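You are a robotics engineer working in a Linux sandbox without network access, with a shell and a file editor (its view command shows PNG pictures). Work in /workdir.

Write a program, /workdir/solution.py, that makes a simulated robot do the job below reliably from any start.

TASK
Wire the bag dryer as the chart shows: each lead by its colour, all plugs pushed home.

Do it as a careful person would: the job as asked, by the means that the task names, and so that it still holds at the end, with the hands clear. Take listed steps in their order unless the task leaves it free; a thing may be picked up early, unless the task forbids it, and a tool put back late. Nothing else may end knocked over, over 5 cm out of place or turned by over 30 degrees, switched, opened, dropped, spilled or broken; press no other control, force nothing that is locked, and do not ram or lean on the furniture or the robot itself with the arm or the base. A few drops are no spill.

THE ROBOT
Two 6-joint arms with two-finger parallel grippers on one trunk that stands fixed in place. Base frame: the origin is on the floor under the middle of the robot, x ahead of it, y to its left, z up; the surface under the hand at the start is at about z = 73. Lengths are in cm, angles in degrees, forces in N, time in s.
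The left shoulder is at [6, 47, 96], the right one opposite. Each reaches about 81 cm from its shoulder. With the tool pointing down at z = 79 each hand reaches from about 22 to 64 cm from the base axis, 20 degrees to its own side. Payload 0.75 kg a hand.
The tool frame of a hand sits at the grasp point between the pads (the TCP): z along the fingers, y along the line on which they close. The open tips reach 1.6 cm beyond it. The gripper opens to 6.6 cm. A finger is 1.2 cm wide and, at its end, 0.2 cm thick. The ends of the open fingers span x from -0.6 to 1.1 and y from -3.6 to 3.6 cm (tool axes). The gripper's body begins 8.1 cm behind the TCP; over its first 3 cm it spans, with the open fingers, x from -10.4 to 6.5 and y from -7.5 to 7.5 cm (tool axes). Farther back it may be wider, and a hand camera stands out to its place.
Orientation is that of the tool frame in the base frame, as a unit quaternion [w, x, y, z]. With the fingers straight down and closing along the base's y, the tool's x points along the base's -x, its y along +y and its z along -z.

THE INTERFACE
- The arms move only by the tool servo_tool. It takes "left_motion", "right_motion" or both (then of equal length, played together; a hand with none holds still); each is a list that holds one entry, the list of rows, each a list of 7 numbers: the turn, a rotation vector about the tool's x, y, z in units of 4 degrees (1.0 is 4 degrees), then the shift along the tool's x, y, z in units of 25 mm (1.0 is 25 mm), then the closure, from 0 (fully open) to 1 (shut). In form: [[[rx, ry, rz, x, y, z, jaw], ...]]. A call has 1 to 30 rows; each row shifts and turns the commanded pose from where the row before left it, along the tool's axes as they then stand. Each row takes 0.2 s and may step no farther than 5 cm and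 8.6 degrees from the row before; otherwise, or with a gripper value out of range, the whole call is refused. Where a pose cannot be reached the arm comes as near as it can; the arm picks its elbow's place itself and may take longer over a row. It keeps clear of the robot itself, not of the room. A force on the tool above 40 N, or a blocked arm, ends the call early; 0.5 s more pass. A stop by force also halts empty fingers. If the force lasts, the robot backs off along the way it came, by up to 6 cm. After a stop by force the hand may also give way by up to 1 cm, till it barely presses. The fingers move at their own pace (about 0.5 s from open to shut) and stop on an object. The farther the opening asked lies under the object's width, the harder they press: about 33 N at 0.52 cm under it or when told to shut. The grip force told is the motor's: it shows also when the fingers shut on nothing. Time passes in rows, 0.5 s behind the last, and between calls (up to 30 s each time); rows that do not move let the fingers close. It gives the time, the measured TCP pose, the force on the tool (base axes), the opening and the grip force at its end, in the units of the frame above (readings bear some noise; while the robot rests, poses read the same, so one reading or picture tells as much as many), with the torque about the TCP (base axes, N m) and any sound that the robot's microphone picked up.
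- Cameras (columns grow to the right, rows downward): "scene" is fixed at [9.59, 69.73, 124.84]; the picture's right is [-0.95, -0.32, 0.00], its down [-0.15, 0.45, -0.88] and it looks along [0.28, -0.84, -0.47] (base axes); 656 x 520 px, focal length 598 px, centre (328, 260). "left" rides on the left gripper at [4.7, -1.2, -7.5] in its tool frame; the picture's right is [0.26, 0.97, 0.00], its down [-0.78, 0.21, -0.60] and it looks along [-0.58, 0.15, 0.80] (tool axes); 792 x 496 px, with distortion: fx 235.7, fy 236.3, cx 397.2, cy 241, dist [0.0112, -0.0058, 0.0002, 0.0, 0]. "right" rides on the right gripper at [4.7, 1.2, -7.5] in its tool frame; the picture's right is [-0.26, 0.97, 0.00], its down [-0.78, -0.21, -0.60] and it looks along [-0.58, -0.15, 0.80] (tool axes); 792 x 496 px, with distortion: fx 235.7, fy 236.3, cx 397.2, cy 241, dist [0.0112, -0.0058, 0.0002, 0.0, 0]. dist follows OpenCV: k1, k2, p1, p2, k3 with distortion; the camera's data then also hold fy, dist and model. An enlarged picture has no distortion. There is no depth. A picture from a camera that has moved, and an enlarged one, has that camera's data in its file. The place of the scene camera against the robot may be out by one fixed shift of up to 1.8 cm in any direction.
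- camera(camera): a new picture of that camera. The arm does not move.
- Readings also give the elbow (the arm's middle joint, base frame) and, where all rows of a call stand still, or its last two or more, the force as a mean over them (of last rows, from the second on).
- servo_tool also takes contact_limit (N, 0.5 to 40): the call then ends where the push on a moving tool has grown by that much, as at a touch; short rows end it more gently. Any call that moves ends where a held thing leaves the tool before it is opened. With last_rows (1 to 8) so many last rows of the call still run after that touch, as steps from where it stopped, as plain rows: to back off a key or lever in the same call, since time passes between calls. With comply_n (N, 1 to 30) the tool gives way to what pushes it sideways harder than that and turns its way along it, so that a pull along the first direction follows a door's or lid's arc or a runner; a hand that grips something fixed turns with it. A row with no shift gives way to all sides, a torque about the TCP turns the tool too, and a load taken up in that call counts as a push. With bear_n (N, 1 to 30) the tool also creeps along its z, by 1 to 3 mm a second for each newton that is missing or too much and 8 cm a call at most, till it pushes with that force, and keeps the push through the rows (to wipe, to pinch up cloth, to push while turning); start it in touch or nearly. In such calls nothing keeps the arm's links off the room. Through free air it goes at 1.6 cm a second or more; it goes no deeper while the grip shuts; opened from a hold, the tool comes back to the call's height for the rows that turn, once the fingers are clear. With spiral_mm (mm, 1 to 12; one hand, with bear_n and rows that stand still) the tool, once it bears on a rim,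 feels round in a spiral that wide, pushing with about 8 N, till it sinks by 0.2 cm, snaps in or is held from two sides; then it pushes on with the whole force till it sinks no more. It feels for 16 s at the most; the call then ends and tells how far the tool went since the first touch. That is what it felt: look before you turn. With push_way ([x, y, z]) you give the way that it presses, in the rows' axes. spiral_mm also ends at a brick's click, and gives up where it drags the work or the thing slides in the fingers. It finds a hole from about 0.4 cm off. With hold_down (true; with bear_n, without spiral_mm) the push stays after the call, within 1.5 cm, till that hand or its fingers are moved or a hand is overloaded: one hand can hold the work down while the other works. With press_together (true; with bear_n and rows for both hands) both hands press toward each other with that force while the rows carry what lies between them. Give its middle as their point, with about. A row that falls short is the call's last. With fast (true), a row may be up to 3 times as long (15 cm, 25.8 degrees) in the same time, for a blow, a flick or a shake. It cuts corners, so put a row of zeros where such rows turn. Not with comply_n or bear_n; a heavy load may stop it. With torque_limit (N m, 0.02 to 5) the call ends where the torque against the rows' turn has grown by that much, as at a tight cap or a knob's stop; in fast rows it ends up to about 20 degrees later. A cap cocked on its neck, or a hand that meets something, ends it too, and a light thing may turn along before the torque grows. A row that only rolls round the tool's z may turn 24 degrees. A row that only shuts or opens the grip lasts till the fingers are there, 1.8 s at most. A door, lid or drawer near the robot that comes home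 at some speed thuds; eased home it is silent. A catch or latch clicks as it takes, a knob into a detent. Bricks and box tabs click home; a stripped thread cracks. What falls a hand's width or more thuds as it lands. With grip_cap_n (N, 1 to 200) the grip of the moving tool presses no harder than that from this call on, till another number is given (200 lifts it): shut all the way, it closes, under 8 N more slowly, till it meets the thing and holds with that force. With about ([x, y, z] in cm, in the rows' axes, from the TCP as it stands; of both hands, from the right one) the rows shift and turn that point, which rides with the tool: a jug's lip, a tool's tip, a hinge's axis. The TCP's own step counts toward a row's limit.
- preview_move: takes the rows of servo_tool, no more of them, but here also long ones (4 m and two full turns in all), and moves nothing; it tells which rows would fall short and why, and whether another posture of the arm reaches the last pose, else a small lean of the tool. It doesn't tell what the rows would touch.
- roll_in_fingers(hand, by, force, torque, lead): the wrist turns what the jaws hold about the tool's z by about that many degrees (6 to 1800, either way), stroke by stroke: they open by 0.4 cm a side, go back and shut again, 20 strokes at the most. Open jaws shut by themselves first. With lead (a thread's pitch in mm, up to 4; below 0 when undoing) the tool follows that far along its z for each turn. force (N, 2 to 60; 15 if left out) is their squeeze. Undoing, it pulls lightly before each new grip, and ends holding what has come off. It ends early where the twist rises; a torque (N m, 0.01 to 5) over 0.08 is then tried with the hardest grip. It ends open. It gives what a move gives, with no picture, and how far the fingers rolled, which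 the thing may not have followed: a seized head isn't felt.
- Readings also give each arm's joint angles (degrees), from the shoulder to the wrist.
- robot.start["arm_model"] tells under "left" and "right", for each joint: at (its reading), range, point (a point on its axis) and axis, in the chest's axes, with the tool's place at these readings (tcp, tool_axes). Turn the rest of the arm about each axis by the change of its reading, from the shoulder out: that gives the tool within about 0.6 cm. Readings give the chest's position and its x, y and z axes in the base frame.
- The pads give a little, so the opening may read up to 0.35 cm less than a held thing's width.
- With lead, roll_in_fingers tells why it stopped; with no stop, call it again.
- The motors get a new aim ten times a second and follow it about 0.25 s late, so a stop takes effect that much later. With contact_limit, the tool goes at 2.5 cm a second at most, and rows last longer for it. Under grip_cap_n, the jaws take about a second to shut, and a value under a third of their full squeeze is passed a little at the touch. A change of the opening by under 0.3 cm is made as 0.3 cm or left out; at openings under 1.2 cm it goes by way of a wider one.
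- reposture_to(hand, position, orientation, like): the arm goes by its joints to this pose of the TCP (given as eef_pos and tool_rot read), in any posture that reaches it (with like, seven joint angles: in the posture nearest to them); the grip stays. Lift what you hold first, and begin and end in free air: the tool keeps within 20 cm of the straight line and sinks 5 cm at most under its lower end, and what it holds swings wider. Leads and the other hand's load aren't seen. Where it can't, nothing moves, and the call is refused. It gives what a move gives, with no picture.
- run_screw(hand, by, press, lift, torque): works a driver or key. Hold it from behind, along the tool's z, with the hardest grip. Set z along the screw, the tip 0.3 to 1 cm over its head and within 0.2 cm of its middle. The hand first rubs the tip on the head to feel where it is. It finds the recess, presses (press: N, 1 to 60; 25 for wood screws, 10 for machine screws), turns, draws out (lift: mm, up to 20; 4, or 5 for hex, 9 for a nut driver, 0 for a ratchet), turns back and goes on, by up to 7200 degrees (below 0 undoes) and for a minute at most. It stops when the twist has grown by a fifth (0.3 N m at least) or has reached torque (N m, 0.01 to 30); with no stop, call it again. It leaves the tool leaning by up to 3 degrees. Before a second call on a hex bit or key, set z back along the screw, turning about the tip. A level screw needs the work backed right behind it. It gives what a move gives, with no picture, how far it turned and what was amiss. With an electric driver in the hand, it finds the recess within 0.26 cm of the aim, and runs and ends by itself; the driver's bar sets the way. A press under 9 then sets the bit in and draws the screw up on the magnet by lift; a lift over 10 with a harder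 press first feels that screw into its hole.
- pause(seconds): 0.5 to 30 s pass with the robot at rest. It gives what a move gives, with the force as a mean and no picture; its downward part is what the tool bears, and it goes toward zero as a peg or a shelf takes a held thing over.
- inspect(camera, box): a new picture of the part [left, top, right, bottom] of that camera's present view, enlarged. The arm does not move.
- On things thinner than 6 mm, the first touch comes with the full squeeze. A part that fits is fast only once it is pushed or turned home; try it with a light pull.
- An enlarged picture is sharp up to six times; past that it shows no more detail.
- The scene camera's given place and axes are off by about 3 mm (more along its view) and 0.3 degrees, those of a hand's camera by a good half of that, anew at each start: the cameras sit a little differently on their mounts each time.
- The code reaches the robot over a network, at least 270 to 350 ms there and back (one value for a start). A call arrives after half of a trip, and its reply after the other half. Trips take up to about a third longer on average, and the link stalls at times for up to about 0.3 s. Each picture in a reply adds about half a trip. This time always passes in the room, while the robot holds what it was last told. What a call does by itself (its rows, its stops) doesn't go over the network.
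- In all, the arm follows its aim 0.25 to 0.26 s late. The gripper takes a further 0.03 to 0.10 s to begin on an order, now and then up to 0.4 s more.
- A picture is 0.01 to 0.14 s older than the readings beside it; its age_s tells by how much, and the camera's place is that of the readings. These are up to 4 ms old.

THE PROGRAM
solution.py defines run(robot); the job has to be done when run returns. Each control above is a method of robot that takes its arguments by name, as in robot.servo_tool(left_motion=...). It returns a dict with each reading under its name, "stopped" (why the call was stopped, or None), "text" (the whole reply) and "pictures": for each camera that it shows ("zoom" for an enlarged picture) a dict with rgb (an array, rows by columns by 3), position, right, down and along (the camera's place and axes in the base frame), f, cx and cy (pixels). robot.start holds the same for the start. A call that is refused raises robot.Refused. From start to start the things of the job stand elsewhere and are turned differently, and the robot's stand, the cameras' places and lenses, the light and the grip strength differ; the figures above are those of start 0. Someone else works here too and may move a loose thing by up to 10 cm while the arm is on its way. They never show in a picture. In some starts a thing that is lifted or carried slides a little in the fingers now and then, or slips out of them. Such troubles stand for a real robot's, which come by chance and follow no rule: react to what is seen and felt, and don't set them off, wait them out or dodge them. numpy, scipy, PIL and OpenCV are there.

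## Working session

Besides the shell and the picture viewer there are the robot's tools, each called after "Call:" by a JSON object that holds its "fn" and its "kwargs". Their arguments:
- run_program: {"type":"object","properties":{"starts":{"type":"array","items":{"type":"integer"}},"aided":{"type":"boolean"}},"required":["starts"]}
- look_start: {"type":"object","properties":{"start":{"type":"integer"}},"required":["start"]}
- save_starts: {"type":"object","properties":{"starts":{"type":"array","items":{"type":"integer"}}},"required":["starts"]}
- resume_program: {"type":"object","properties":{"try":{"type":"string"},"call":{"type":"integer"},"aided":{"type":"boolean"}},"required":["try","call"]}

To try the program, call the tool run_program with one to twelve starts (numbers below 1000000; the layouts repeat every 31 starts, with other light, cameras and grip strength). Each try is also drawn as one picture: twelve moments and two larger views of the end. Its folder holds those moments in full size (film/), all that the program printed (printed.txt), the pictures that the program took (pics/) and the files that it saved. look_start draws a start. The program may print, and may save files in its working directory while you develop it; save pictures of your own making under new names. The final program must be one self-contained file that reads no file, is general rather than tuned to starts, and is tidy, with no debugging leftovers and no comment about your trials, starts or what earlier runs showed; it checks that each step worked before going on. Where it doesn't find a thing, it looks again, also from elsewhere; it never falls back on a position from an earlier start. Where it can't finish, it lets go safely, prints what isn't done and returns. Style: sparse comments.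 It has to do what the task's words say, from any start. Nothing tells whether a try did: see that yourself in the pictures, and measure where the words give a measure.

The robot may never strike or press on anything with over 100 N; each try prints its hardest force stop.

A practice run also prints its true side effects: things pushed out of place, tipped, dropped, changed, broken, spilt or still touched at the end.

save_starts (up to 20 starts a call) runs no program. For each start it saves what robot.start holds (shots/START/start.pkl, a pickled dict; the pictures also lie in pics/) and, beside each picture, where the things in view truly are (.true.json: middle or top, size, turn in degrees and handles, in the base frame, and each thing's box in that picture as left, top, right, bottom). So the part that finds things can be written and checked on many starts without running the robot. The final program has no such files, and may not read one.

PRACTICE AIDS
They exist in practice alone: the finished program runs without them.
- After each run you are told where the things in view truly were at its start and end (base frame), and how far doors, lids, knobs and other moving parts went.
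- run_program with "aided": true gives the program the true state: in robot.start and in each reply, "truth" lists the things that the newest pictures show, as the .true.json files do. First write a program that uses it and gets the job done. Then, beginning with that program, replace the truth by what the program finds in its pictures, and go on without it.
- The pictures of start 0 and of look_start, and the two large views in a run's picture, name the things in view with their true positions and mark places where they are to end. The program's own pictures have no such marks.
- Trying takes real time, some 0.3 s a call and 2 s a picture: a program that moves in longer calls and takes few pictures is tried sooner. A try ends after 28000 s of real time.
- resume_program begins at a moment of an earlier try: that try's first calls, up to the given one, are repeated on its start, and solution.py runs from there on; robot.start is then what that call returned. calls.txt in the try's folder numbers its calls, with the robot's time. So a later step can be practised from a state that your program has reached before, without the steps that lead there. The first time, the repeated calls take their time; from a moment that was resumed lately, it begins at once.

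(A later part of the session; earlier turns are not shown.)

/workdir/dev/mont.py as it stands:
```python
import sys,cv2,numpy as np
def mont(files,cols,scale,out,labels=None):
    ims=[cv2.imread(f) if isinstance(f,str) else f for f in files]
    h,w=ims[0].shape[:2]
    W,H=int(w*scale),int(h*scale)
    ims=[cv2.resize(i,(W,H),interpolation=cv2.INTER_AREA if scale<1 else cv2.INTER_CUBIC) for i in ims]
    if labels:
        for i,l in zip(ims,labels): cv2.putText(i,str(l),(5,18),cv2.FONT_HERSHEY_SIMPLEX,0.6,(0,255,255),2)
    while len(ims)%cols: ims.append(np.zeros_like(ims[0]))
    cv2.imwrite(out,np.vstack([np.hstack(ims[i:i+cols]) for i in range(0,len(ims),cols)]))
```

Call:
{"fn": "run_program", "kwargs": {"starts": [0], "aided": true}}

```text
start 0: the program ran to its end; ended at 66 s after 66 calls; force stops 0; side effects: none; picture: runs/004_start0/film.png
truly, at the start (base frame, cm): red lead middle [24.5, 15.0, 73.2]; red plug middle [36.0, 1.5, 73.6], turned -90.0 degrees; red plug middle [35.8, 28.5, 73.6], turned -90.0 degrees; white lead middle [28.7, 13.1, 73.3]; white plug middle [37.6, 5.9, 73.6], turned -86.0 degrees; white plug middle [36.6, 21.4, 73.6], turned -86.0 degrees; yellow lead middle [32.6, -15.2, 73.3]; yellow plug middle [42.4, -9.4, 73.6], turned -102.0 degrees; yellow plug middle [39.1, -24.5, 73.6], turned -102.0 degrees; blue lead middle [26.8, -17.8, 73.2]; blue plug middle [37.7, -4.0, 73.6], turned -88.0 degrees; blue plug middle [38.5, -31.0, 73.6], turned -88.0 degrees; wiring chart middle [70.4, -0.6, 86.3], turned -88.0 degrees
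truly, at the end (base frame, cm): red lead middle [24.5, 15.0, 73.2]; red plug middle [36.0, 1.5, 73.6], turned -90.0 degrees; red plug middle [35.8, 28.5, 73.6], turned -90.0 degrees; white lead middle [28.7, 13.1, 73.3]; white plug middle [37.6, 5.9, 73.6], turned -86.0 degrees; white plug middle [36.6, 21.4, 73.6], turned -86.0 degrees; yellow lead middle [32.6, -15.2, 73.3]; yellow plug middle [42.4, -9.4, 73.6], turned -102.0 degrees; yellow plug middle [39.1, -24.5, 73.6], turned -102.0 degrees; blue lead middle [26.8, -17.8, 73.2]; blue plug middle [37.7, -4.0, 73.6], turned -88.0 degrees; blue plug middle [38.5, -31.0, 73.6], turned -88.0 degrees
 0.07] [ 0.34  0.   -0.11] F [1.7, 0.6, 0.5] None [] t 2.1
left go [36. 28. 90.] err [ 0.05 -0.46  0.23] [-0.37  0.27  0.35] F [-0.1, -1.8, -0.5] None [] t 4.5
left go [41. 28. 84.] err [0.07 0.05 0.32] [-0.45 -0.29  0.02] F [-0.1, 0.5, 0.9] None [] t 6.2
left go [41. 28. 81.] err [-0.18  0.21 -0.3 ] [ 0.28 -0.01 -0.81] F [-1.7, 1.1, 0.2] None [] t 8.9
left go [41.  15.5 84. ] err [ 0.22  0.37 -0.19] [0.29 0.23 0.42] F [-1.6, 0.6, 1.7] None [] t 11.7
left go [41.  15.5 81. ] err [-0.1  -0.1   0.18] [ 0.41 -0.5  -0.26] F [-1.5, 1.3, 0.6] None [] t 14.1
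left go [41.  4. 84.] err [ 0.14  0.02 -0.08] [-0.21  0.52  0.39] F [-0.6, 2.6, 0.8] None [] t 16.7
left go [41.  4. 81.] err [0.07 0.06 0.22] [ 0.32 -0.64 -0.05] F [-1.0, 2.8, 1.3] None [] t 19.1
left go [41. -2. 84.] err [-0.16 -0.08 -0.34] [-0.35  1.04 -0.23] F [-0.9, 3.2, 0.1] None [] t 21.5
left go [41. -2. 81.] err [0.22 0.12 0.24] [ 0.28 -1.1   0.32] F [-1.4, 2.2, 0.9] None [] t 23.9
left go [ 41. -10.  84.] err [-0.28 -0.18 -0.27] [-0.14  1.03 -0.37] F [-1.0, 3.7, 1.4] None [] t 26.4
left go [ 41. -10.  81.] err [0.3  0.05 0.09] [ 0.27 -0.85  0.06] F [-2.5, 4.4, 1.3] None [] t 28.8
left go [34. 20. 92.] err [-0.09 -0.38 -0.28] [-0.19  0.27  0.18] F [1.1, -3.0, -0.8] None [] t 32.8
left go [ 30.  32. 100.] err [-0.13  0.41 -0.39] [-0.11  0.57 -0.23] F [-0.1, 0.2, -0.9] None [] t 35.6
right go [ 36. -27.  90.] err [ 0.29 -0.07  0.49] [ 0.56 -0.49 -0.53] F [0.2, 1.4, 1.6] None [] t 37.9
right go [ 41. -27.  84.] err [-0.12  0.34 -0.21] [-0.02  0.03  0.78] F [0.0, 1.2, 1.7] None [] t 39.7
right go [ 41. -27.  81.] err [-0.55 -0.47 -0.85] [-1.    1.17  0.21] F [-0.9, -0.1, -1.9] None [] t 42.3
right go [ 41.  -14.5  84. ] err [ 0.5  -0.26  0.92] [ 0.43 -0.8   0.07] F [-1.1, -2.3, 0.8] None [] t 45.1
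right go [ 41.  -14.5  81. ] err [-0.16  0.21  0.03] [-0.14 -0.58 -0.13] F [-2.2, -1.8, 1.1] None [] t 47.8
right go [41. -4. 84.] err [ 0.11 -0.12 -0.2 ] [ 0.12  0.77 -0.04] F [-1.0, -3.0, 1.3] None [] t 50.4
right go [41. -4. 81.] err [0.   0.01 0.07] [-0.53 -0.76 -0.03] F [-1.9, -2.5, 0.9] None [] t 52.8
right go [41.  2. 84.] err [ 0.17 -0.02 -0.1 ] [ 0.25  0.52 -0.24] F [-1.4, -2.6, -0.1] None [] t 55.4
right go [41.  2. 81.] err [ 0.03 -0.09  0.09] [-0.29 -0.49 -0.06] F [-1.2, -3.7, 1.8] None [] t 57.8
right go [ 34. -20.  92.] err [ 0.09  0.43 -0.46] [0.61 0.38 0.34] F [1.2, 2.9, -1.1] None [] t 61.4
right go [ 30. -32. 100.] err [-0.17 -0.34 -0.34] [-0.46  0.34 -0.11] F [0.4, -0.2, -1.7] None [] t 64.2
```

```bash
cd /workdir; python3 -c "
import sys,glob,pickle; sys.path.insert(0,'dev')
from mont import *
st,log=pickle.load(open('runs/004_start0/log.pkl','rb'))
Z=[(i,r['pictures']['zoom']['rgb'][::-1,::-1,::-1].copy()) for i,(n,k,r) in enumerate(log) if n=='inspect' and k['camera']!='scene']
mont([z for i,z in Z],4,0.6,'dev/m1.png',[i for i,z in Z])
"
```

```text
(no output)
```

View /workdir/dev/m1.png

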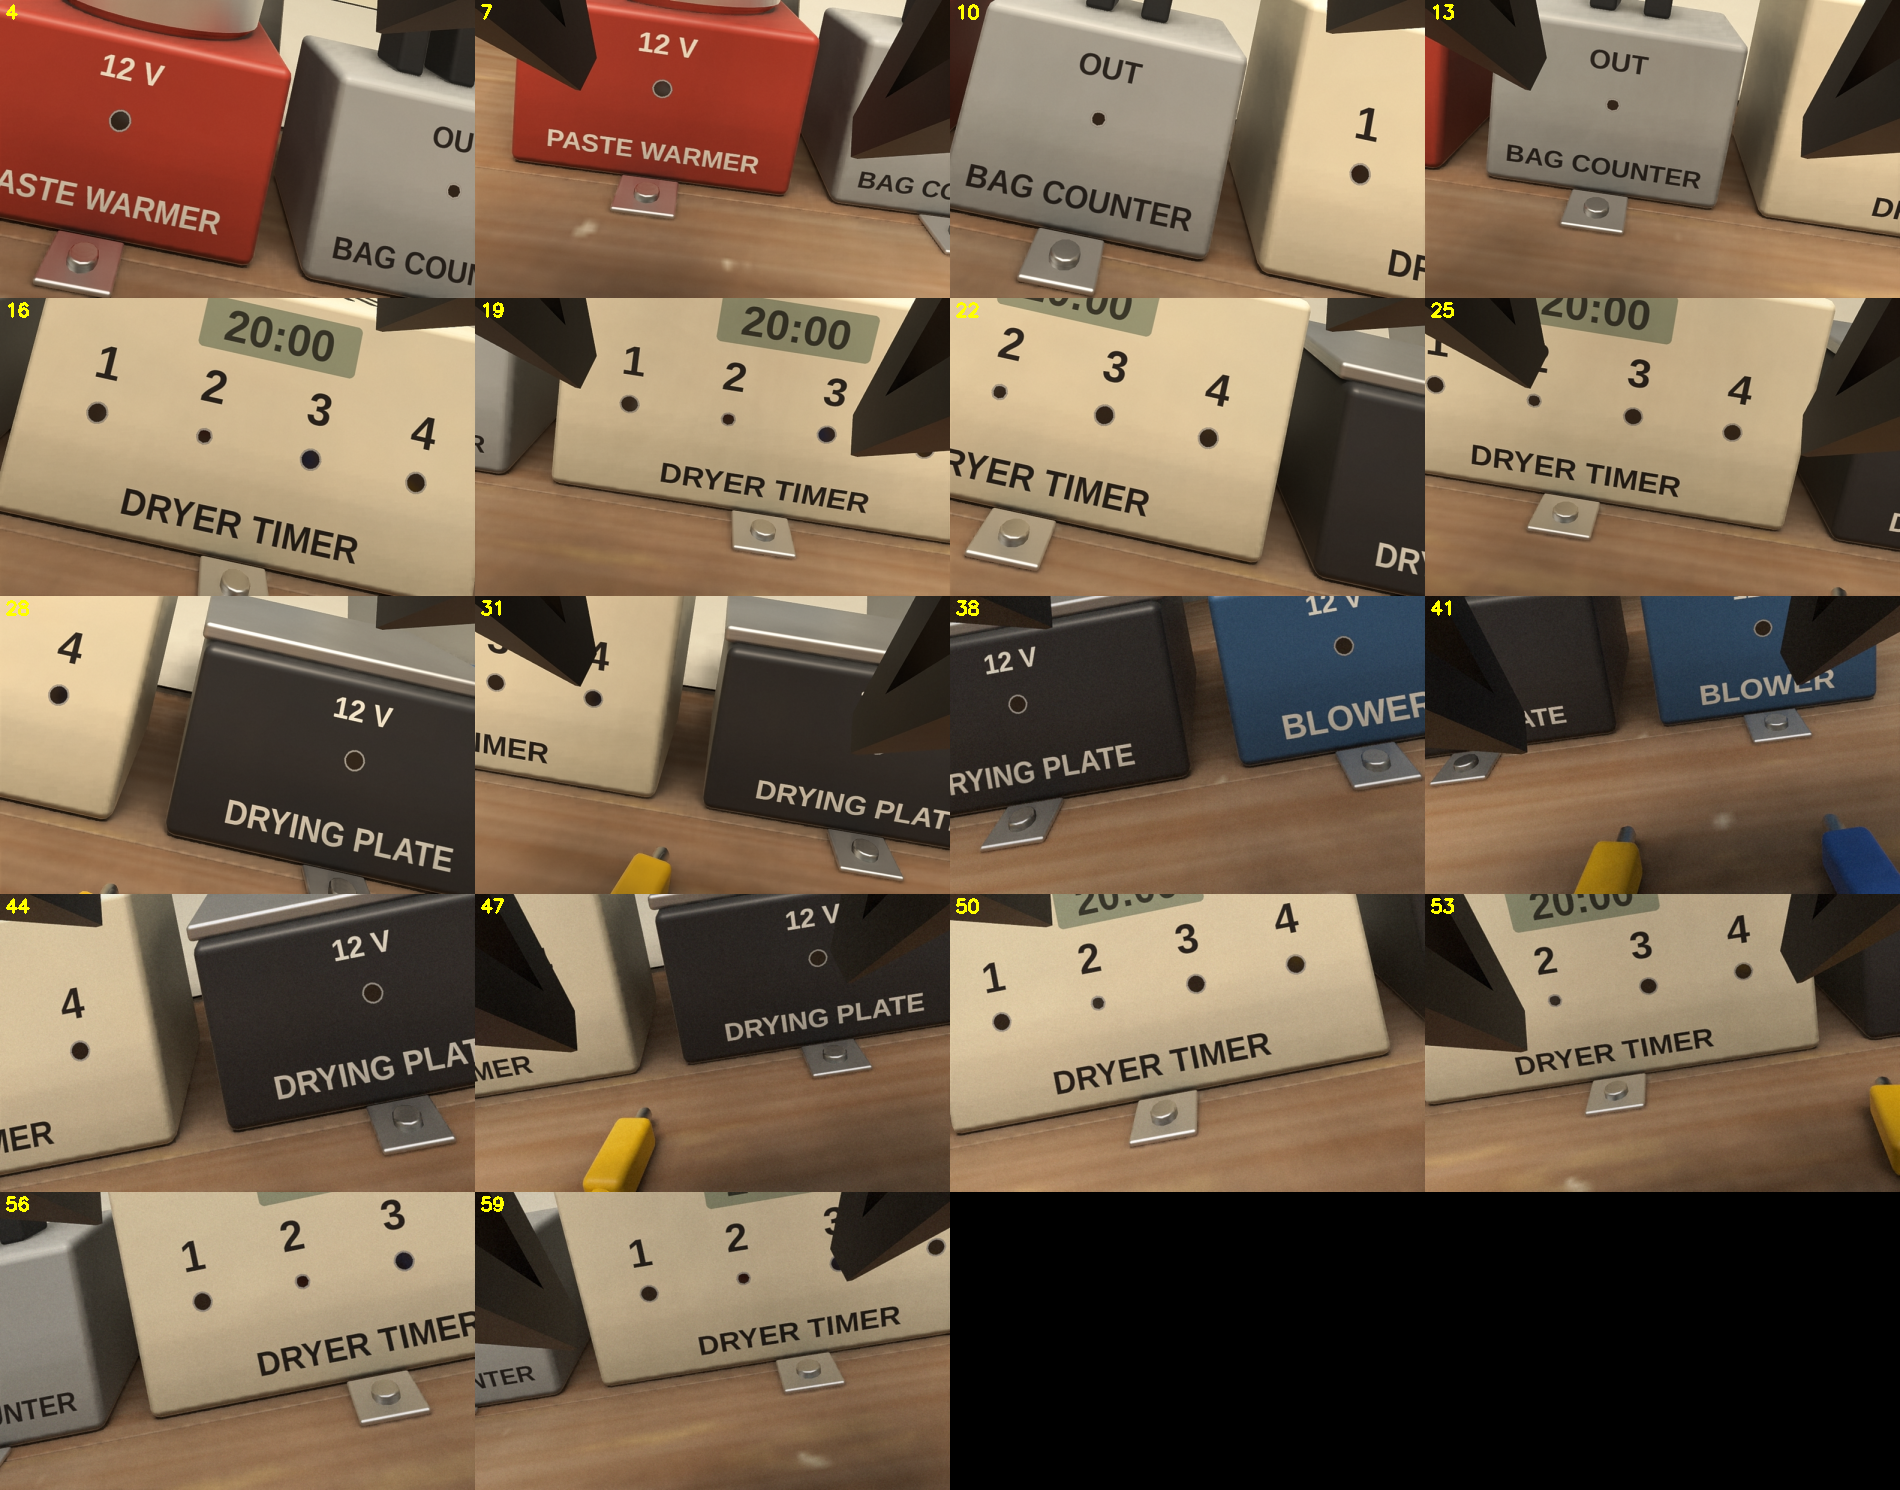

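View /workdir/dev/m1.png

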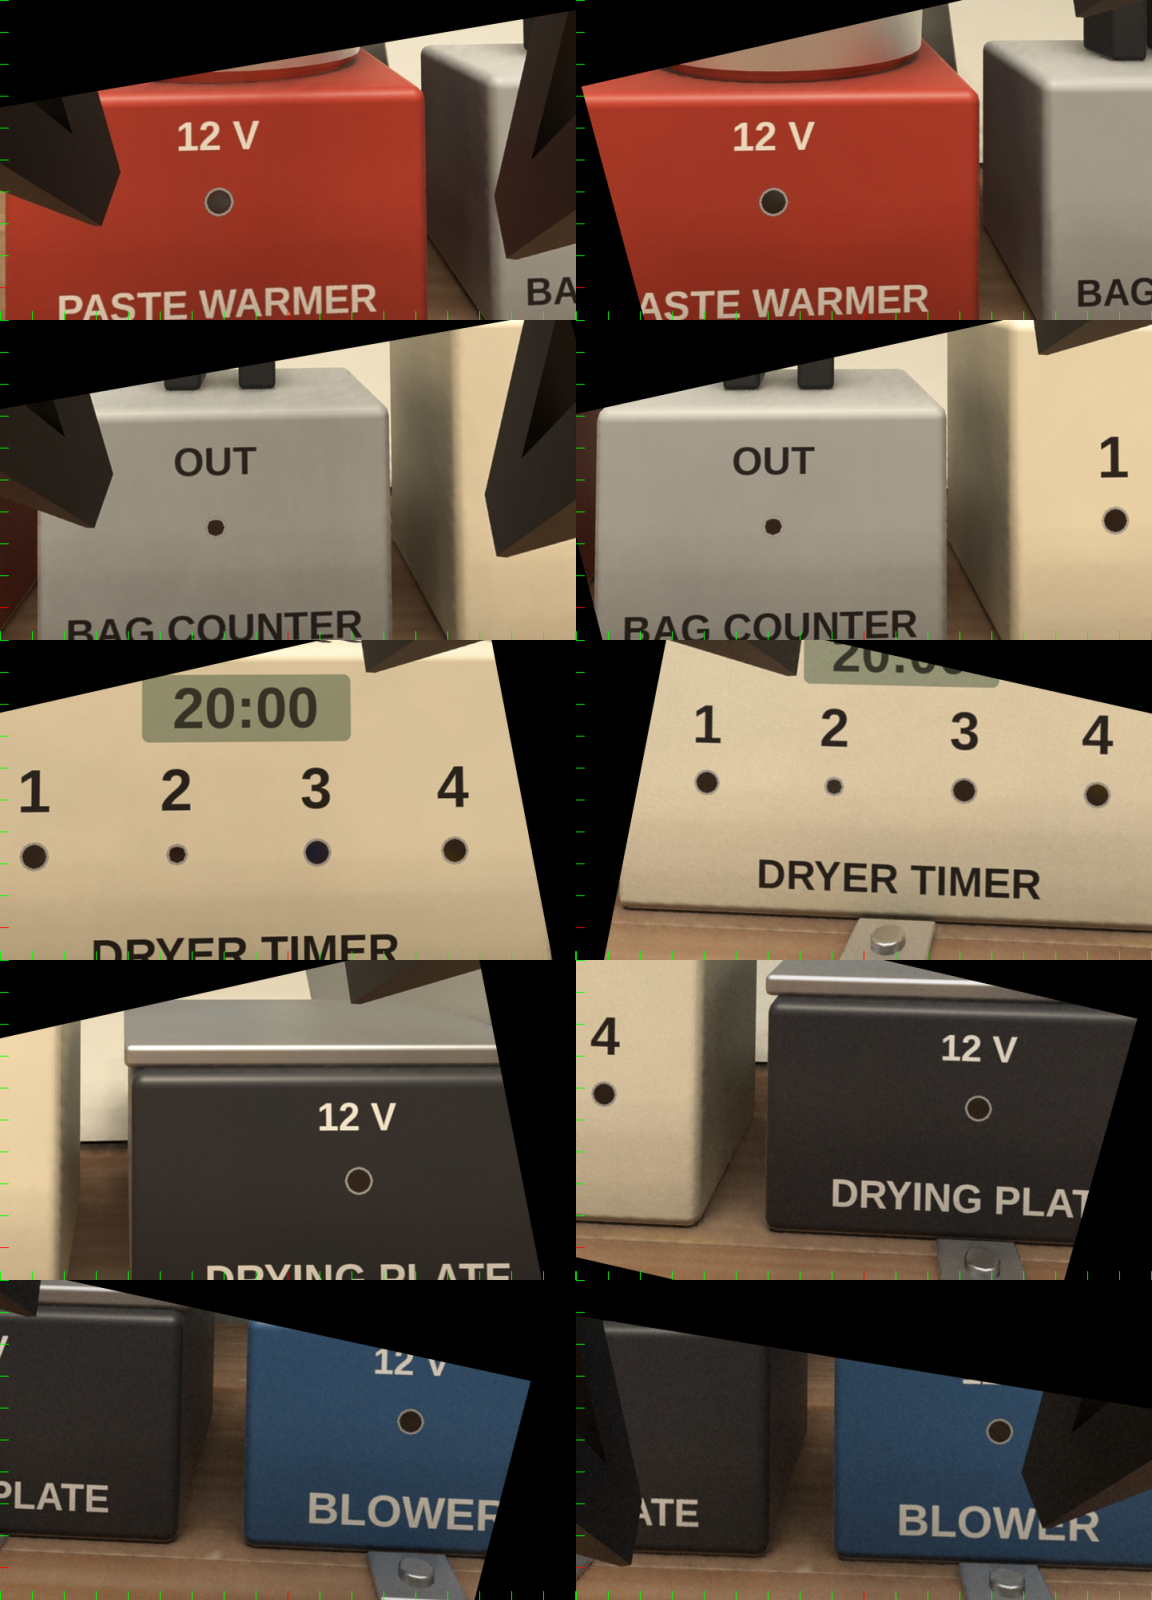

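```bash
cd /workdir/dev; cat > ba.py <<'E'
from geo import *
from mont import *
views=[]; poses=[]; key={}
for run in ['003','004']:
    st,log=pickle.load(open(f'../runs/{run}_start0/log.pkl','rb'))
    for i,(n,k,r) in enumerate(log):
        if n in('camera','inspect') and k['camera']!='scene':
            v=View(list(r['pictures'].values())[0]); v.id=(run,i); v.zoom=n=='inspect'; v.hand=k['camera']
            if not v.zoom: poses.append(v.read)
            v.pose=len(poses)-1; views.append(v)
print(len(views),len(poses))
byid={v.id:v for v in views}
FACE={'warmer':(7,29.8),'counter':(13,16.4),'timer':(16,1.0),'plate':(28,-16.5),'blower':(38,-30.5)}
res=0.02; G=grid(-10,10,-3,10,res)
sift=cv2.SIFT_create(contrastThreshold=0.01)
def rect(v,y):
    return cv2.cvtColor(v.sample(apply(inv(v.read)@flat(50,y,0),G)),cv2.COLOR_RGB2GRAY)
out=[]
for f,(i,y) in FACE.items():
    im=rect(byid['004',i],y); cv2.imwrite(f'ref_{f}.png',im); out.append(cv2.cvtColor(im,cv2.COLOR_GRAY2BGR))
pickle.dump((views,poses),open('views.pkl','wb'))
mont(out,3,0.6,'m1.png')
E
python3 ba.py
```

```text
55 29
```

View /workdir/dev/m1.png

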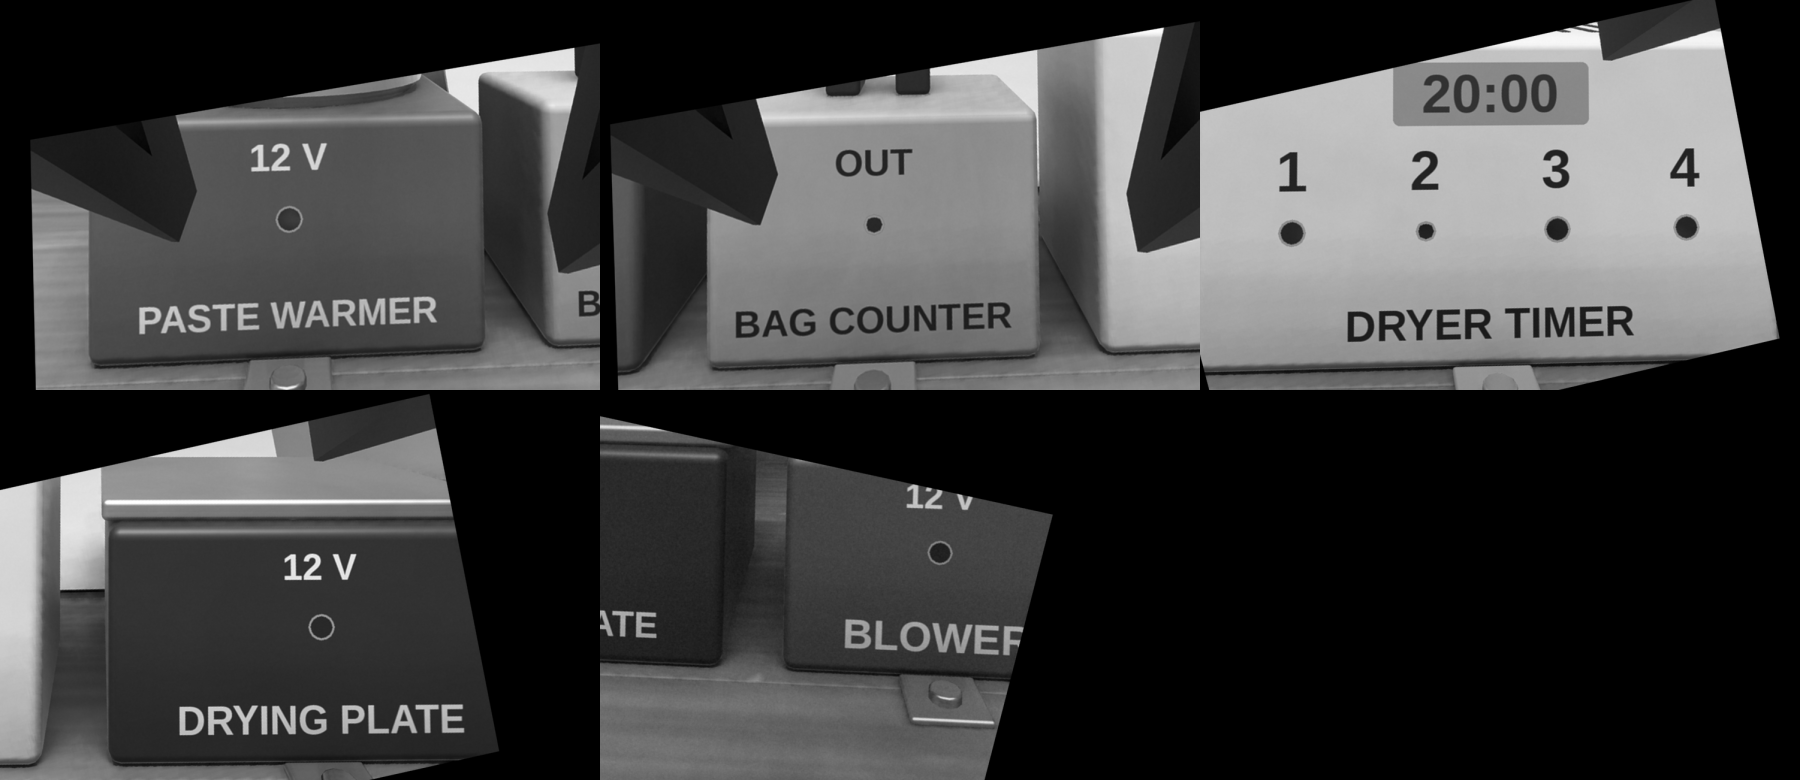

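```bash
cd /workdir/dev; cat > ba2.py <<'E'
from geo import *
from mont import *
views,poses=pickle.load(open('views.pkl','rb'))
res=0.02; U0,U1,V0,V1=-9,9,-0.5,9
# reference picture points (montage px): hole, label left-bottom, label right-bottom; guessed scale
REF={'warmer':((289,219),(139,334),(437,323),0.92),'counter':((274,224),(136,338),(411,328),0.92),'timer':((291,230),(147,342),(433,335),0.92),
     'plate':((321,237),(179,345),(465,343),0.92),'blower':((340,162),(244,258),(434,266),0.98)}
T={};
for f,(h,a,b,s) in REF.items():
    src=np.float32([h,a,b])/0.6; w=np.linalg.norm(src[2]-src[1])*res*s; d=np.linalg.norm(src[0]-(src[1]+src[2])/2)*res*s
    dst=np.float32([(0,0.7+d),(-w/2,0.7),(w/2,0.7)]); print(f,w,d)
    dst=np.float32(np.c_[(dst[:,0]-U0)/res,(V1-dst[:,1])/res])
    T[f]=cv2.warpAffine(cv2.imread(f'ref_{f}.png',0),cv2.getAffineTransform(src,dst),(int((U1-U0)/res)+1,int((V1-V0)/res)+1)).astype(np.float32)
    lw=w/2; n=int(round(w/1.3)); hv=0.7+d
    P=[(-lw+w*(i+.5)/n,1.1,w/n/2+.15,0.6) for i in range(n)]
    if f=='blower': P=P[:-1]+[(0,hv,.6,.6)]
    elif f=='timer': P+=[(u,hv,.6,.6) for u in(-6,-2,2,6)]+[(u,hv+1.85,.7,.8) for u in(-6,-2,2,6)]+[(u,hv+4.15,.9,.8) for u in(-1.3,1.3)]+[(u,hv+4.15,.6,1.15) for u in(-2.9,2.9)]
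    else: P+=[(0,hv,.6,.6),(-.6,hv+1.9,.75,.6),(.7,hv+1.9,.7,.6)]
    REF[f]=dict(P=np.array(P),w=w,hv=hv)
def crop(f,u,v,a,b,r):
    g=grid(u-a,u+a,v-b,v+b,r); im=cv2.GaussianBlur(T[f],(0,0),max(r/res*0.5,0.3))
    return cv2.remap(im,((-g[...,1]-U0)/res).astype(np.float32),((V1-g[...,2])/res).astype(np.float32),cv2.INTER_LINEAR)
def peak(S):
    j,i=np.unravel_index(S.argmax(),S.shape)
    if not(0<i<S.shape[1]-1 and 0<j<S.shape[0]-1): return 0,0,0
    dx=.5*(S[j,i-1]-S[j,i+1])/(S[j,i-1]-2*S[j,i]+S[j,i+1]-1e-9); dy=.5*(S[j-1,i]-S[j+1,i])/(S[j-1,i]-2*S[j,i]+S[j+1,i]-1e-9)
    return S[j,i],i+dx-(S.shape[1]-1)/2,j+dy-(S.shape[0]-1)/2
for v in views: v.g=cv2.cvtColor(v.rgb,cv2.COLOR_RGB2GRAY).astype(np.float32)
def match(v,C,f,u,w,a,b,rad,r):
    a,b,rad=[round(x/r)*r for x in(a,b,rad)]
    P=apply(C,grid(u-a-rad,u+a+rad,w-b-rad,w+b+rad,r))
    if P[...,2].min()<2: return 0,None
    im=v.sample(P,v.g)
    if im.std()<1: return 0,None
    s,dx,dy=peak(cv2.matchTemplate(im,crop(f,u,w,a,b,r),cv2.TM_CCOEFF_NORMED))
    return s,v.px(apply(C,np.array([0,-(u+dx*r),w-dy*r])))
F=list(REF); dev={'warmer':[49,29.8,0],'counter':[49,16.4,0],'timer':[49,1,0],'plate':[49,-16.5,0],'blower':[49,-30.5,0]}
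cor=[np.zeros(6) for p in poses]
pts={f:REF[f]['P'][:,:2].copy() for f in F}
def solve(obs,free):
    nP=len(poses); off={}; n=6*nP+15
    for f in F: off[f]=n; n+=2*len(pts[f])
    x0=np.r_[np.concatenate(cor),np.concatenate([dev[f] for f in F]),np.concatenate([pts[f].ravel() for f in F])]
    vi=np.array([o[0] for o in obs]); pi=np.array([views[o[0]].pose for o in obs]); fi=np.array([F.index(o[1]) for o in obs]); ki=np.array([off[o[1]]+2*o[2] for o in obs]); uv=np.array([o[3] for o in obs])
    ff=np.array([views[i].f for i in vi]); cc=np.array([views[i].c for i in vi]); kk=np.array([views[i].k for i in vi])
    base=np.concatenate([REF[f]['P'][:,:2].ravel() for f in F])
    def rep(x):
        C=np.array([inv(poses[i]@twist(x[6*i:6*i+6])) for i in range(nP)]); D=np.array([flat(*x[6*nP+3*j:6*nP+3*j+3]) for j in range(5)])
        P=np.einsum('nij,njk,nk->ni',C[pi],D[fi],np.c_[0*ki,-x[ki],x[ki+1],0*ki+1]); q=P[:,:2]/P[:,2:3]; r=(q**2).sum(1,keepdims=True)
        return q*(1+kk[:,:1]*r+kk[:,1:2]*r*r)*ff+cc-uv
    def fun(x):
        c=x[:6*nP].reshape(-1,6); e=rep(x).ravel()/0.3; e=np.sign(e)*np.sqrt(2*4*(np.sqrt(1+e*e/4)-1))
        t=x[off['timer']:off['timer']+2*len(pts['timer'])].reshape(-1,2); k=len(t)-12
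        return np.r_[e,(c/[.06,.06,.06,.7,.7,.7]).ravel(),(x[6*nP+15:]-base)/(0.5 if free else 0.01),(t[k,1]-t[k+3,1])*100]
    r=least_squares(fun,x0,x_scale='jac',max_nfev=25); x=r.x
    for i in range(nP): cor[i]=x[6*i:6*i+6]
    for j,f in enumerate(F): dev[f]=x[6*nP+3*j:6*nP+3*j+3]; pts[f]=x[off[f]:off[f]+2*len(pts[f])].reshape(-1,2)
    e=np.linalg.norm(rep(x),axis=1); print(len(obs),'median',np.median(e),'p90',np.percentile(e,90),{f:dev[f].round(2).tolist() for f in F})
    return e
# coarse
obs=[]
for k,v in enumerate(views):
    for f in F:
        C=inv(v.read)@flat(*dev[f]); w=REF[f]['w']; best=[]
        for side in(-1,1):
            u=side*w/4-(0.4 if f=='blower' and side>0 else 0)
            s,p=match(v,C,f,u,1.1,w/4,.6,3,.05)
            if s>.72:
                C2=C.copy(); q=(p-v.c)/v.f; P=apply(C,np.array([0,-u,1.1])); C2[:3,3]+=np.r_[q,1]*P[2]-P
                for j,(u,ww,a,b) in enumerate(REF[f]['P']):
                    s,p=match(v,C2,f,u,ww,a,b,.5,.04)
                    if s>.75: best.append((k,f,j,p))
                if len(best)>=3: obs+=best; break
e=solve(obs,False)
for it in range(3):
    obs=[]
    for k,v in enumerate(views):
        for f in F:
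            C=inv(poses[v.pose]@twist(cor[v.pose]))@flat(*dev[f])
            for j,(u,w,a,b) in enumerate(REF[f]['P']):
                C2=C@frame(p=(0,-(pts[f][j,0]-u),pts[f][j,1]-w))
                s,p=match(v,C2,f,u,w,a,b,.25,.02)
                if s>.85: obs.append((k,f,j,p))
    e=solve(obs,True)
for f in F: print(f,pts[f].round(3).tolist())
for i in range(len(poses)):
    v=[v for v in views if v.pose==i][0]; C=poses[i]@twist(cor[i])
    print(v.id,v.hand,sum(views[o[0]].pose==i for o in obs),np.degrees(Rot.from_matrix(C[:3,:3]@poses[i][:3,:3].T).as_rotvec()).round(1),(C[:3,3]-poses[i][:3,3]).round(2))
pickle.dump((cor,dev,pts,REF),open('ba.pkl','wb'))
E
time python3 ba2.py
```

```text
warmer 9.14489 3.35814
counter 8.438908 3.3427022
timer 8.773293 3.327474
plate 8.770881 3.2814767
blower 6.212166 3.266829
672 median 0.27296493801781685 p90 0.5950059964412537 {'warmer': [48.9, 29.86, 0.28], 'counter': [48.96, 16.5, 0.09], 'timer': [48.97, 0.28, 0.48], 'plate': [49.11, -17.47, 0.1], 'blower': [49.15, -31.16, 0.74]}
966 median 0.19234807868538292 p90 0.4394460729454278 {'warmer': [48.69, 29.49, 0.84], 'counter': [48.85, 16.55, 0.52], 'timer': [48.99, 0.43, 0.49], 'plate': [49.19, -17.29, 0.75], 'blower': [49.39, -31.1, 0.78]}
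1024 median 0.19396447500726133 p90 0.44183486565734625 {'warmer': [48.71, 29.5, 0.7], 'counter': [48.85, 16.54, 0.47], 'timer': [48.99, 0.41, 0.51], 'plate': [49.19, -17.31, 0.72], 'blower': [49.37, -31.09, 0.75]}
1057 median 0.1926429449901357 p90 0.4430378646861724 {'warmer': [48.68, 29.51, 0.76], 'counter': [48.83, 16.54, 0.52], 'timer': [48.99, 0.42, 0.57], 'plate': [49.2, -17.3, 0.77], 'blower': [49.39, -31.08, 0.81]}
warmer [[-3.789, 1.39], [-2.549, 1.383], [-1.293, 1.366], [-0.048, 1.362], [1.224, 1.335], [2.503, 1.325], [3.791, 1.312], [0.02, 4.2], [-0.511, 6.044], [0.753, 6.048]]
counter [[-3.451, 1.274], [-2.084, 1.267], [-0.726, 1.252], [0.649, 1.244], [2.037, 1.229], [3.426, 1.224], [0.02, 4.099], [-0.526, 5.951], [0.758, 5.955]]
timer [[-3.835, 1.099], [-2.591, 1.092], [-1.345, 1.086], [-0.092, 1.078], [1.169, 1.071], [2.433, 1.066], [3.71, 1.062], [-5.999, 3.953], [-2.046, 3.954], [1.986, 3.961], [6.084, 3.961], [-5.984, 5.764], [-2.004, 5.785], [2.044, 5.8], [6.165, 5.819], [-1.251, 8.076], [1.39, 8.1], [-2.869, 8.051], [3.038, 7.874]]
plate [[-3.801, 0.99], [-2.54, 0.979], [-1.283, 0.963], [-0.02, 0.95], [1.246, 0.934], [2.515, 0.921], [3.786, 0.899], [0.01, 3.793], [-0.57, 5.689], [0.756, 5.677]]
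blower [[-2.481, 0.787], [-1.235, 0.774], [0.007, 0.767], [1.243, 0.75], [-0.019, 3.668]]
('003', 4) left 0 [0. 0. 0.] [0. 0. 0.]
('003', 6) left 29 [ 1.5 -1.9 -0.8] [ 0.28 -0.28  0.39]
('003', 9) left 44 [ 1.7 -1.7 -0.4] [ 0.41 -0.31  0.36]
('003', 12) left 26 [ 1.8 -1.2 -1.4] [ 0.32 -0.06  0.3 ]
('003', 15) left 21 [ 2.  -0.6 -1.8] [0.28 0.29 0.35]
('003', 20) right 11 [ 1.1 -0.8  3.6] [ 0.25  0.25 -0.17]
('003', 23) right 21 [ 1.2 -1.   3.5] [-0.01  0.45 -0.1 ]
('003', 26) right 39 [ 1.2 -1.2  3.3] [-0.15  0.62  0.04]
('003', 29) right 15 [ 1.3 -0.7  3.5] [-0.22  0.61 -0.03]
('004', 3) left 42 [ 0.2 -1.3 -2.6] [ 0.1  -0.35  0.31]
('004', 6) left 36 [ 0.9 -0.9 -2.3] [0.39 0.03 0.44]
('004', 9) left 47 [ 0.3 -1.5 -2. ] [ 0.14 -0.62  0.38]
('004', 12) left 40 [ 1.1 -1.5 -1.6] [ 0.26 -0.26  0.35]
('004', 15) left 50 [ 0.4 -1.9 -1.4] [ 0.18 -0.72  0.44]
('004', 18) left 57 [ 1.1 -1.7 -1.1] [ 0.29 -0.44  0.39]
('004', 21) left 50 [ 0.5 -1.9 -1. ] [ 0.24 -0.72  0.51]
('004', 24) left 51 [ 1.1 -1.8 -0.7] [ 0.33 -0.47  0.39]
('004', 27) left 45 [ 0.5 -2.  -0.2] [ 0.26 -0.63  0.53]
('004', 30) left 44 [ 1.1 -1.8  0.3] [ 0.38 -0.44  0.47]
('004', 33) left 23 [ 1.2 -1.8 -1.1] [ 0.25 -0.11  0.66]
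('004', 37) right 45 [-0.9  1.3  2.8] [-0.4  -0.09 -0.72]
('004', 40) right 16 [-0.   0.3  3.4] [-0.45  0.12 -0.61]
('004', 43) right 51 [-0.6  0.9  3.2] [-0.47  0.28 -0.48]
('004', 46) right 35 [0.5 0.3 3.7] [-0.35  0.36 -0.22]
('004', 49) right 55 [-0.2  0.4  3.6] [-0.56  0.49 -0.33]
('004', 52) right 49 [ 0.7 -0.3  3.7] [-0.38  0.54 -0.1 ]
('004', 55) right 58 [-0.1 -0.   3.6] [-0.62  0.62 -0.22]
('004', 58) right 45 [ 0.8 -0.7  3.6] [-0.42  0.62 -0.06]
('004', 61) right 12 [ 0.7 -0.7  3.6] [-0.32  0.22 -0.16]
real	0m29.185s
user	0m40.119s
sys	0m0.456s
```

```bash
cd /workdir/dev; cat > ba3.py <<'E'
from geo import *
from mont import *
views,poses=pickle.load(open('views.pkl','rb'))
cor,dev,pts,REF=pickle.load(open('ba.pkl','rb'))
C=[poses[i]@twist(cor[i]) for i in range(len(poses))]
H=lambda f,j: apply(flat(*dev[f]),np.array([0,-pts[f][j,0],pts[f][j,1]]))
a,b=H('warmer',7),H('blower',4); o=(H('timer',7)+H('timer',10))/2
ey=(a-b)/np.linalg.norm(a-b); ex=np.cross(ey,[0,0,1]); ex/=np.linalg.norm(ex); W=frame(np.c_[ex,ey,np.cross(ex,ey)],o)@frame(p=(0,0,-4))
C=[inv(W)@c for c in C]
P=[]
for f in REF:
    for j,(u,v,a,b) in enumerate(REF[f]['P']):
        q=apply(inv(W),H(f,j)); P.append((-q[1],q[2],a,b))
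    if f=='blower':
        q=P[-1]; P+=[(q[0]+2.45,1.1,.75,.6),(q[0],5.9,1.3,.6)]
P=np.array(P)
for v in views: v.g=cv2.cvtColor(v.rgb,cv2.COLOR_RGB2GRAY).astype(np.float32)
def peak(S):
    j,i=np.unravel_index(S.argmax(),S.shape)
    if not(0<i<S.shape[1]-1 and 0<j<S.shape[0]-1): return 0,0,0
    dx=.5*(S[j,i-1]-S[j,i+1])/(S[j,i-1]-2*S[j,i]+S[j,i+1]-1e-9); dy=.5*(S[j-1,i]-S[j+1,i])/(S[j-1,i]-2*S[j,i]+S[j+1,i]-1e-9)
    return S[j,i],i+dx-(S.shape[1]-1)/2,j+dy-(S.shape[0]-1)/2
r=0.02
def cut(v,u,w,a,b):
    a,b=round(a/r)*r,round(b/r)*r
    Q=apply(inv(C[v.pose]),grid(u-a,u+a,w-b,w+b,r)); px=v.px(Q)
    if Q[...,2].min()<2 or px.min()<0 or px[...,0].max()>v.g.shape[1]-1 or px[...,1].max()>v.g.shape[0]-1: return None,0
    return v.sample(Q,v.g), abs(np.cross(px[0,1]-px[0,0],px[1,0]-px[0,0]))**.5
good=[i for i in range(len(poses)) if np.any(cor[i])]
views=[v for v in views if v.pose in good]
for it in range(4):
    obs=[]; best=[]
    for j,(u,w,a,b) in enumerate(P):
        L=[(k,)+cut(v,u,w,a,b) for k,v in enumerate(views)]; L=[(k,im,s) for k,im,s in L if im is not None and im.std()>2]
        N=np.array([((im-im.mean())/im.std()).ravel() for k,im,s in L]); M=N@N.T/N.shape[1]
        sc=(M>.8).sum(1); cand=[i for i in range(len(L)) if sc[i]>=max(sc.max()*.7,2)]
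        i=max(cand,key=lambda i:L[i][2]); ref=L[i][1]; best.append([L[n][0] for n in range(len(L)) if M[i,n]>.9])
        for k,_,s in L:
            im,_=cut(views[k],u,w,a+.2,b+.2)
            if im is None or s<.12: continue
            s,dx,dy=peak(cv2.matchTemplate(im,ref,cv2.TM_CCOEFF_NORMED))
            if s>.9: obs.append((k,j,views[k].px(apply(inv(C[views[k].pose]),np.array([0,-(u+dx*r),w-dy*r])))))
    vi=np.array([o[0] for o in obs]); pi=np.array([views[i].pose for i in vi]); ji=np.array([o[1] for o in obs]); uv=np.array([o[2] for o in obs])
    ff=np.array([views[i].f for i in vi]); cc=np.array([views[i].c for i in vi]); kk=np.array([views[i].k for i in vi]); nP=len(C)
    def rep(x):
        Ci=np.array([inv(C[i]@twist(x[6*i:6*i+6])) for i in range(nP)]); q=x[6*nP:].reshape(-1,2)+P[:,:2]
        Q=np.einsum('nij,nj->ni',Ci[pi],np.c_[0*ji,-q[ji,0],q[ji,1],0*ji+1]); q=Q[:,:2]/Q[:,2:3]; rr=(q**2).sum(1,keepdims=True)
        return q*(1+kk[:,:1]*rr+kk[:,1:2]*rr*rr)*ff+cc-uv
    def fun(x):
        e=rep(x).ravel()/0.15; e=np.sign(e)*np.sqrt(8*(np.sqrt(1+e*e/4)-1))
        return np.r_[e,(x[:6*nP].reshape(-1,6)/[.1,.1,.1,2,2,2]).ravel(),x[6*nP:]/.2]
    x=least_squares(fun,np.zeros(6*nP+2*len(P)),x_scale='jac',max_nfev=15).x
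    e=np.linalg.norm(rep(x),axis=1); print(len(obs),np.median(e),np.percentile(e,90),abs(x[6*nP:]).max())
    C=[C[i]@twist(x[6*i:6*i+6]) for i in range(nP)]; P[:,:2]+=x[6*nP:].reshape(-1,2)
pickle.dump((views,C,P,best),open('ba3.pkl','wb'))
G=grid(-38,38,-1,10,r); acc=[];
out=np.zeros(G.shape[:2]+(3,),np.float32); wt=np.zeros(G.shape[:2],np.float32)+1e-9
for j,(u,w,a,b) in enumerate(P):
    m=(abs(-G[...,1]-u)<a+.3)&(abs(G[...,2]-w)<b+.6); ys,xs=np.where(m); sl=np.s_[ys.min():ys.max()+1,xs.min():xs.max()+1]
    L=sorted(best[j],key=lambda k:-cut(views[k],u,w,a,b)[1])[:3]
    im=np.median([views[k].sample(apply(inv(C[views[k].pose]),G[sl])) for k in L],0); out[sl]+=im; wt[sl]+=1
im=(out/wt[...,None]).astype(np.uint8)[...,::-1]
cv2.imwrite('m1.png',np.vstack([im[:,:1900],im[:,1900:3800]]))
E
time python3 ba3.py 2>&1 | grep -v -i deprec | tail
```

```text
  return v.sample(Q,v.g), abs(np.cross(px[0,1]-px[0,0],px[1,0]-px[0,0]))**.5
949 0.18920689265669619 0.4470077196509876 0.033115231279945666
931 0.19819508102574085 0.45306595685942785 0.021792119329215532
928 0.19235100063806174 0.4469446771918101 0.01914710646993804
931 0.1974365330379176 0.4534174335395389 0.019575148723092593
real	0m27.428s
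user	0m42.046s
sys	0m0.539s
```

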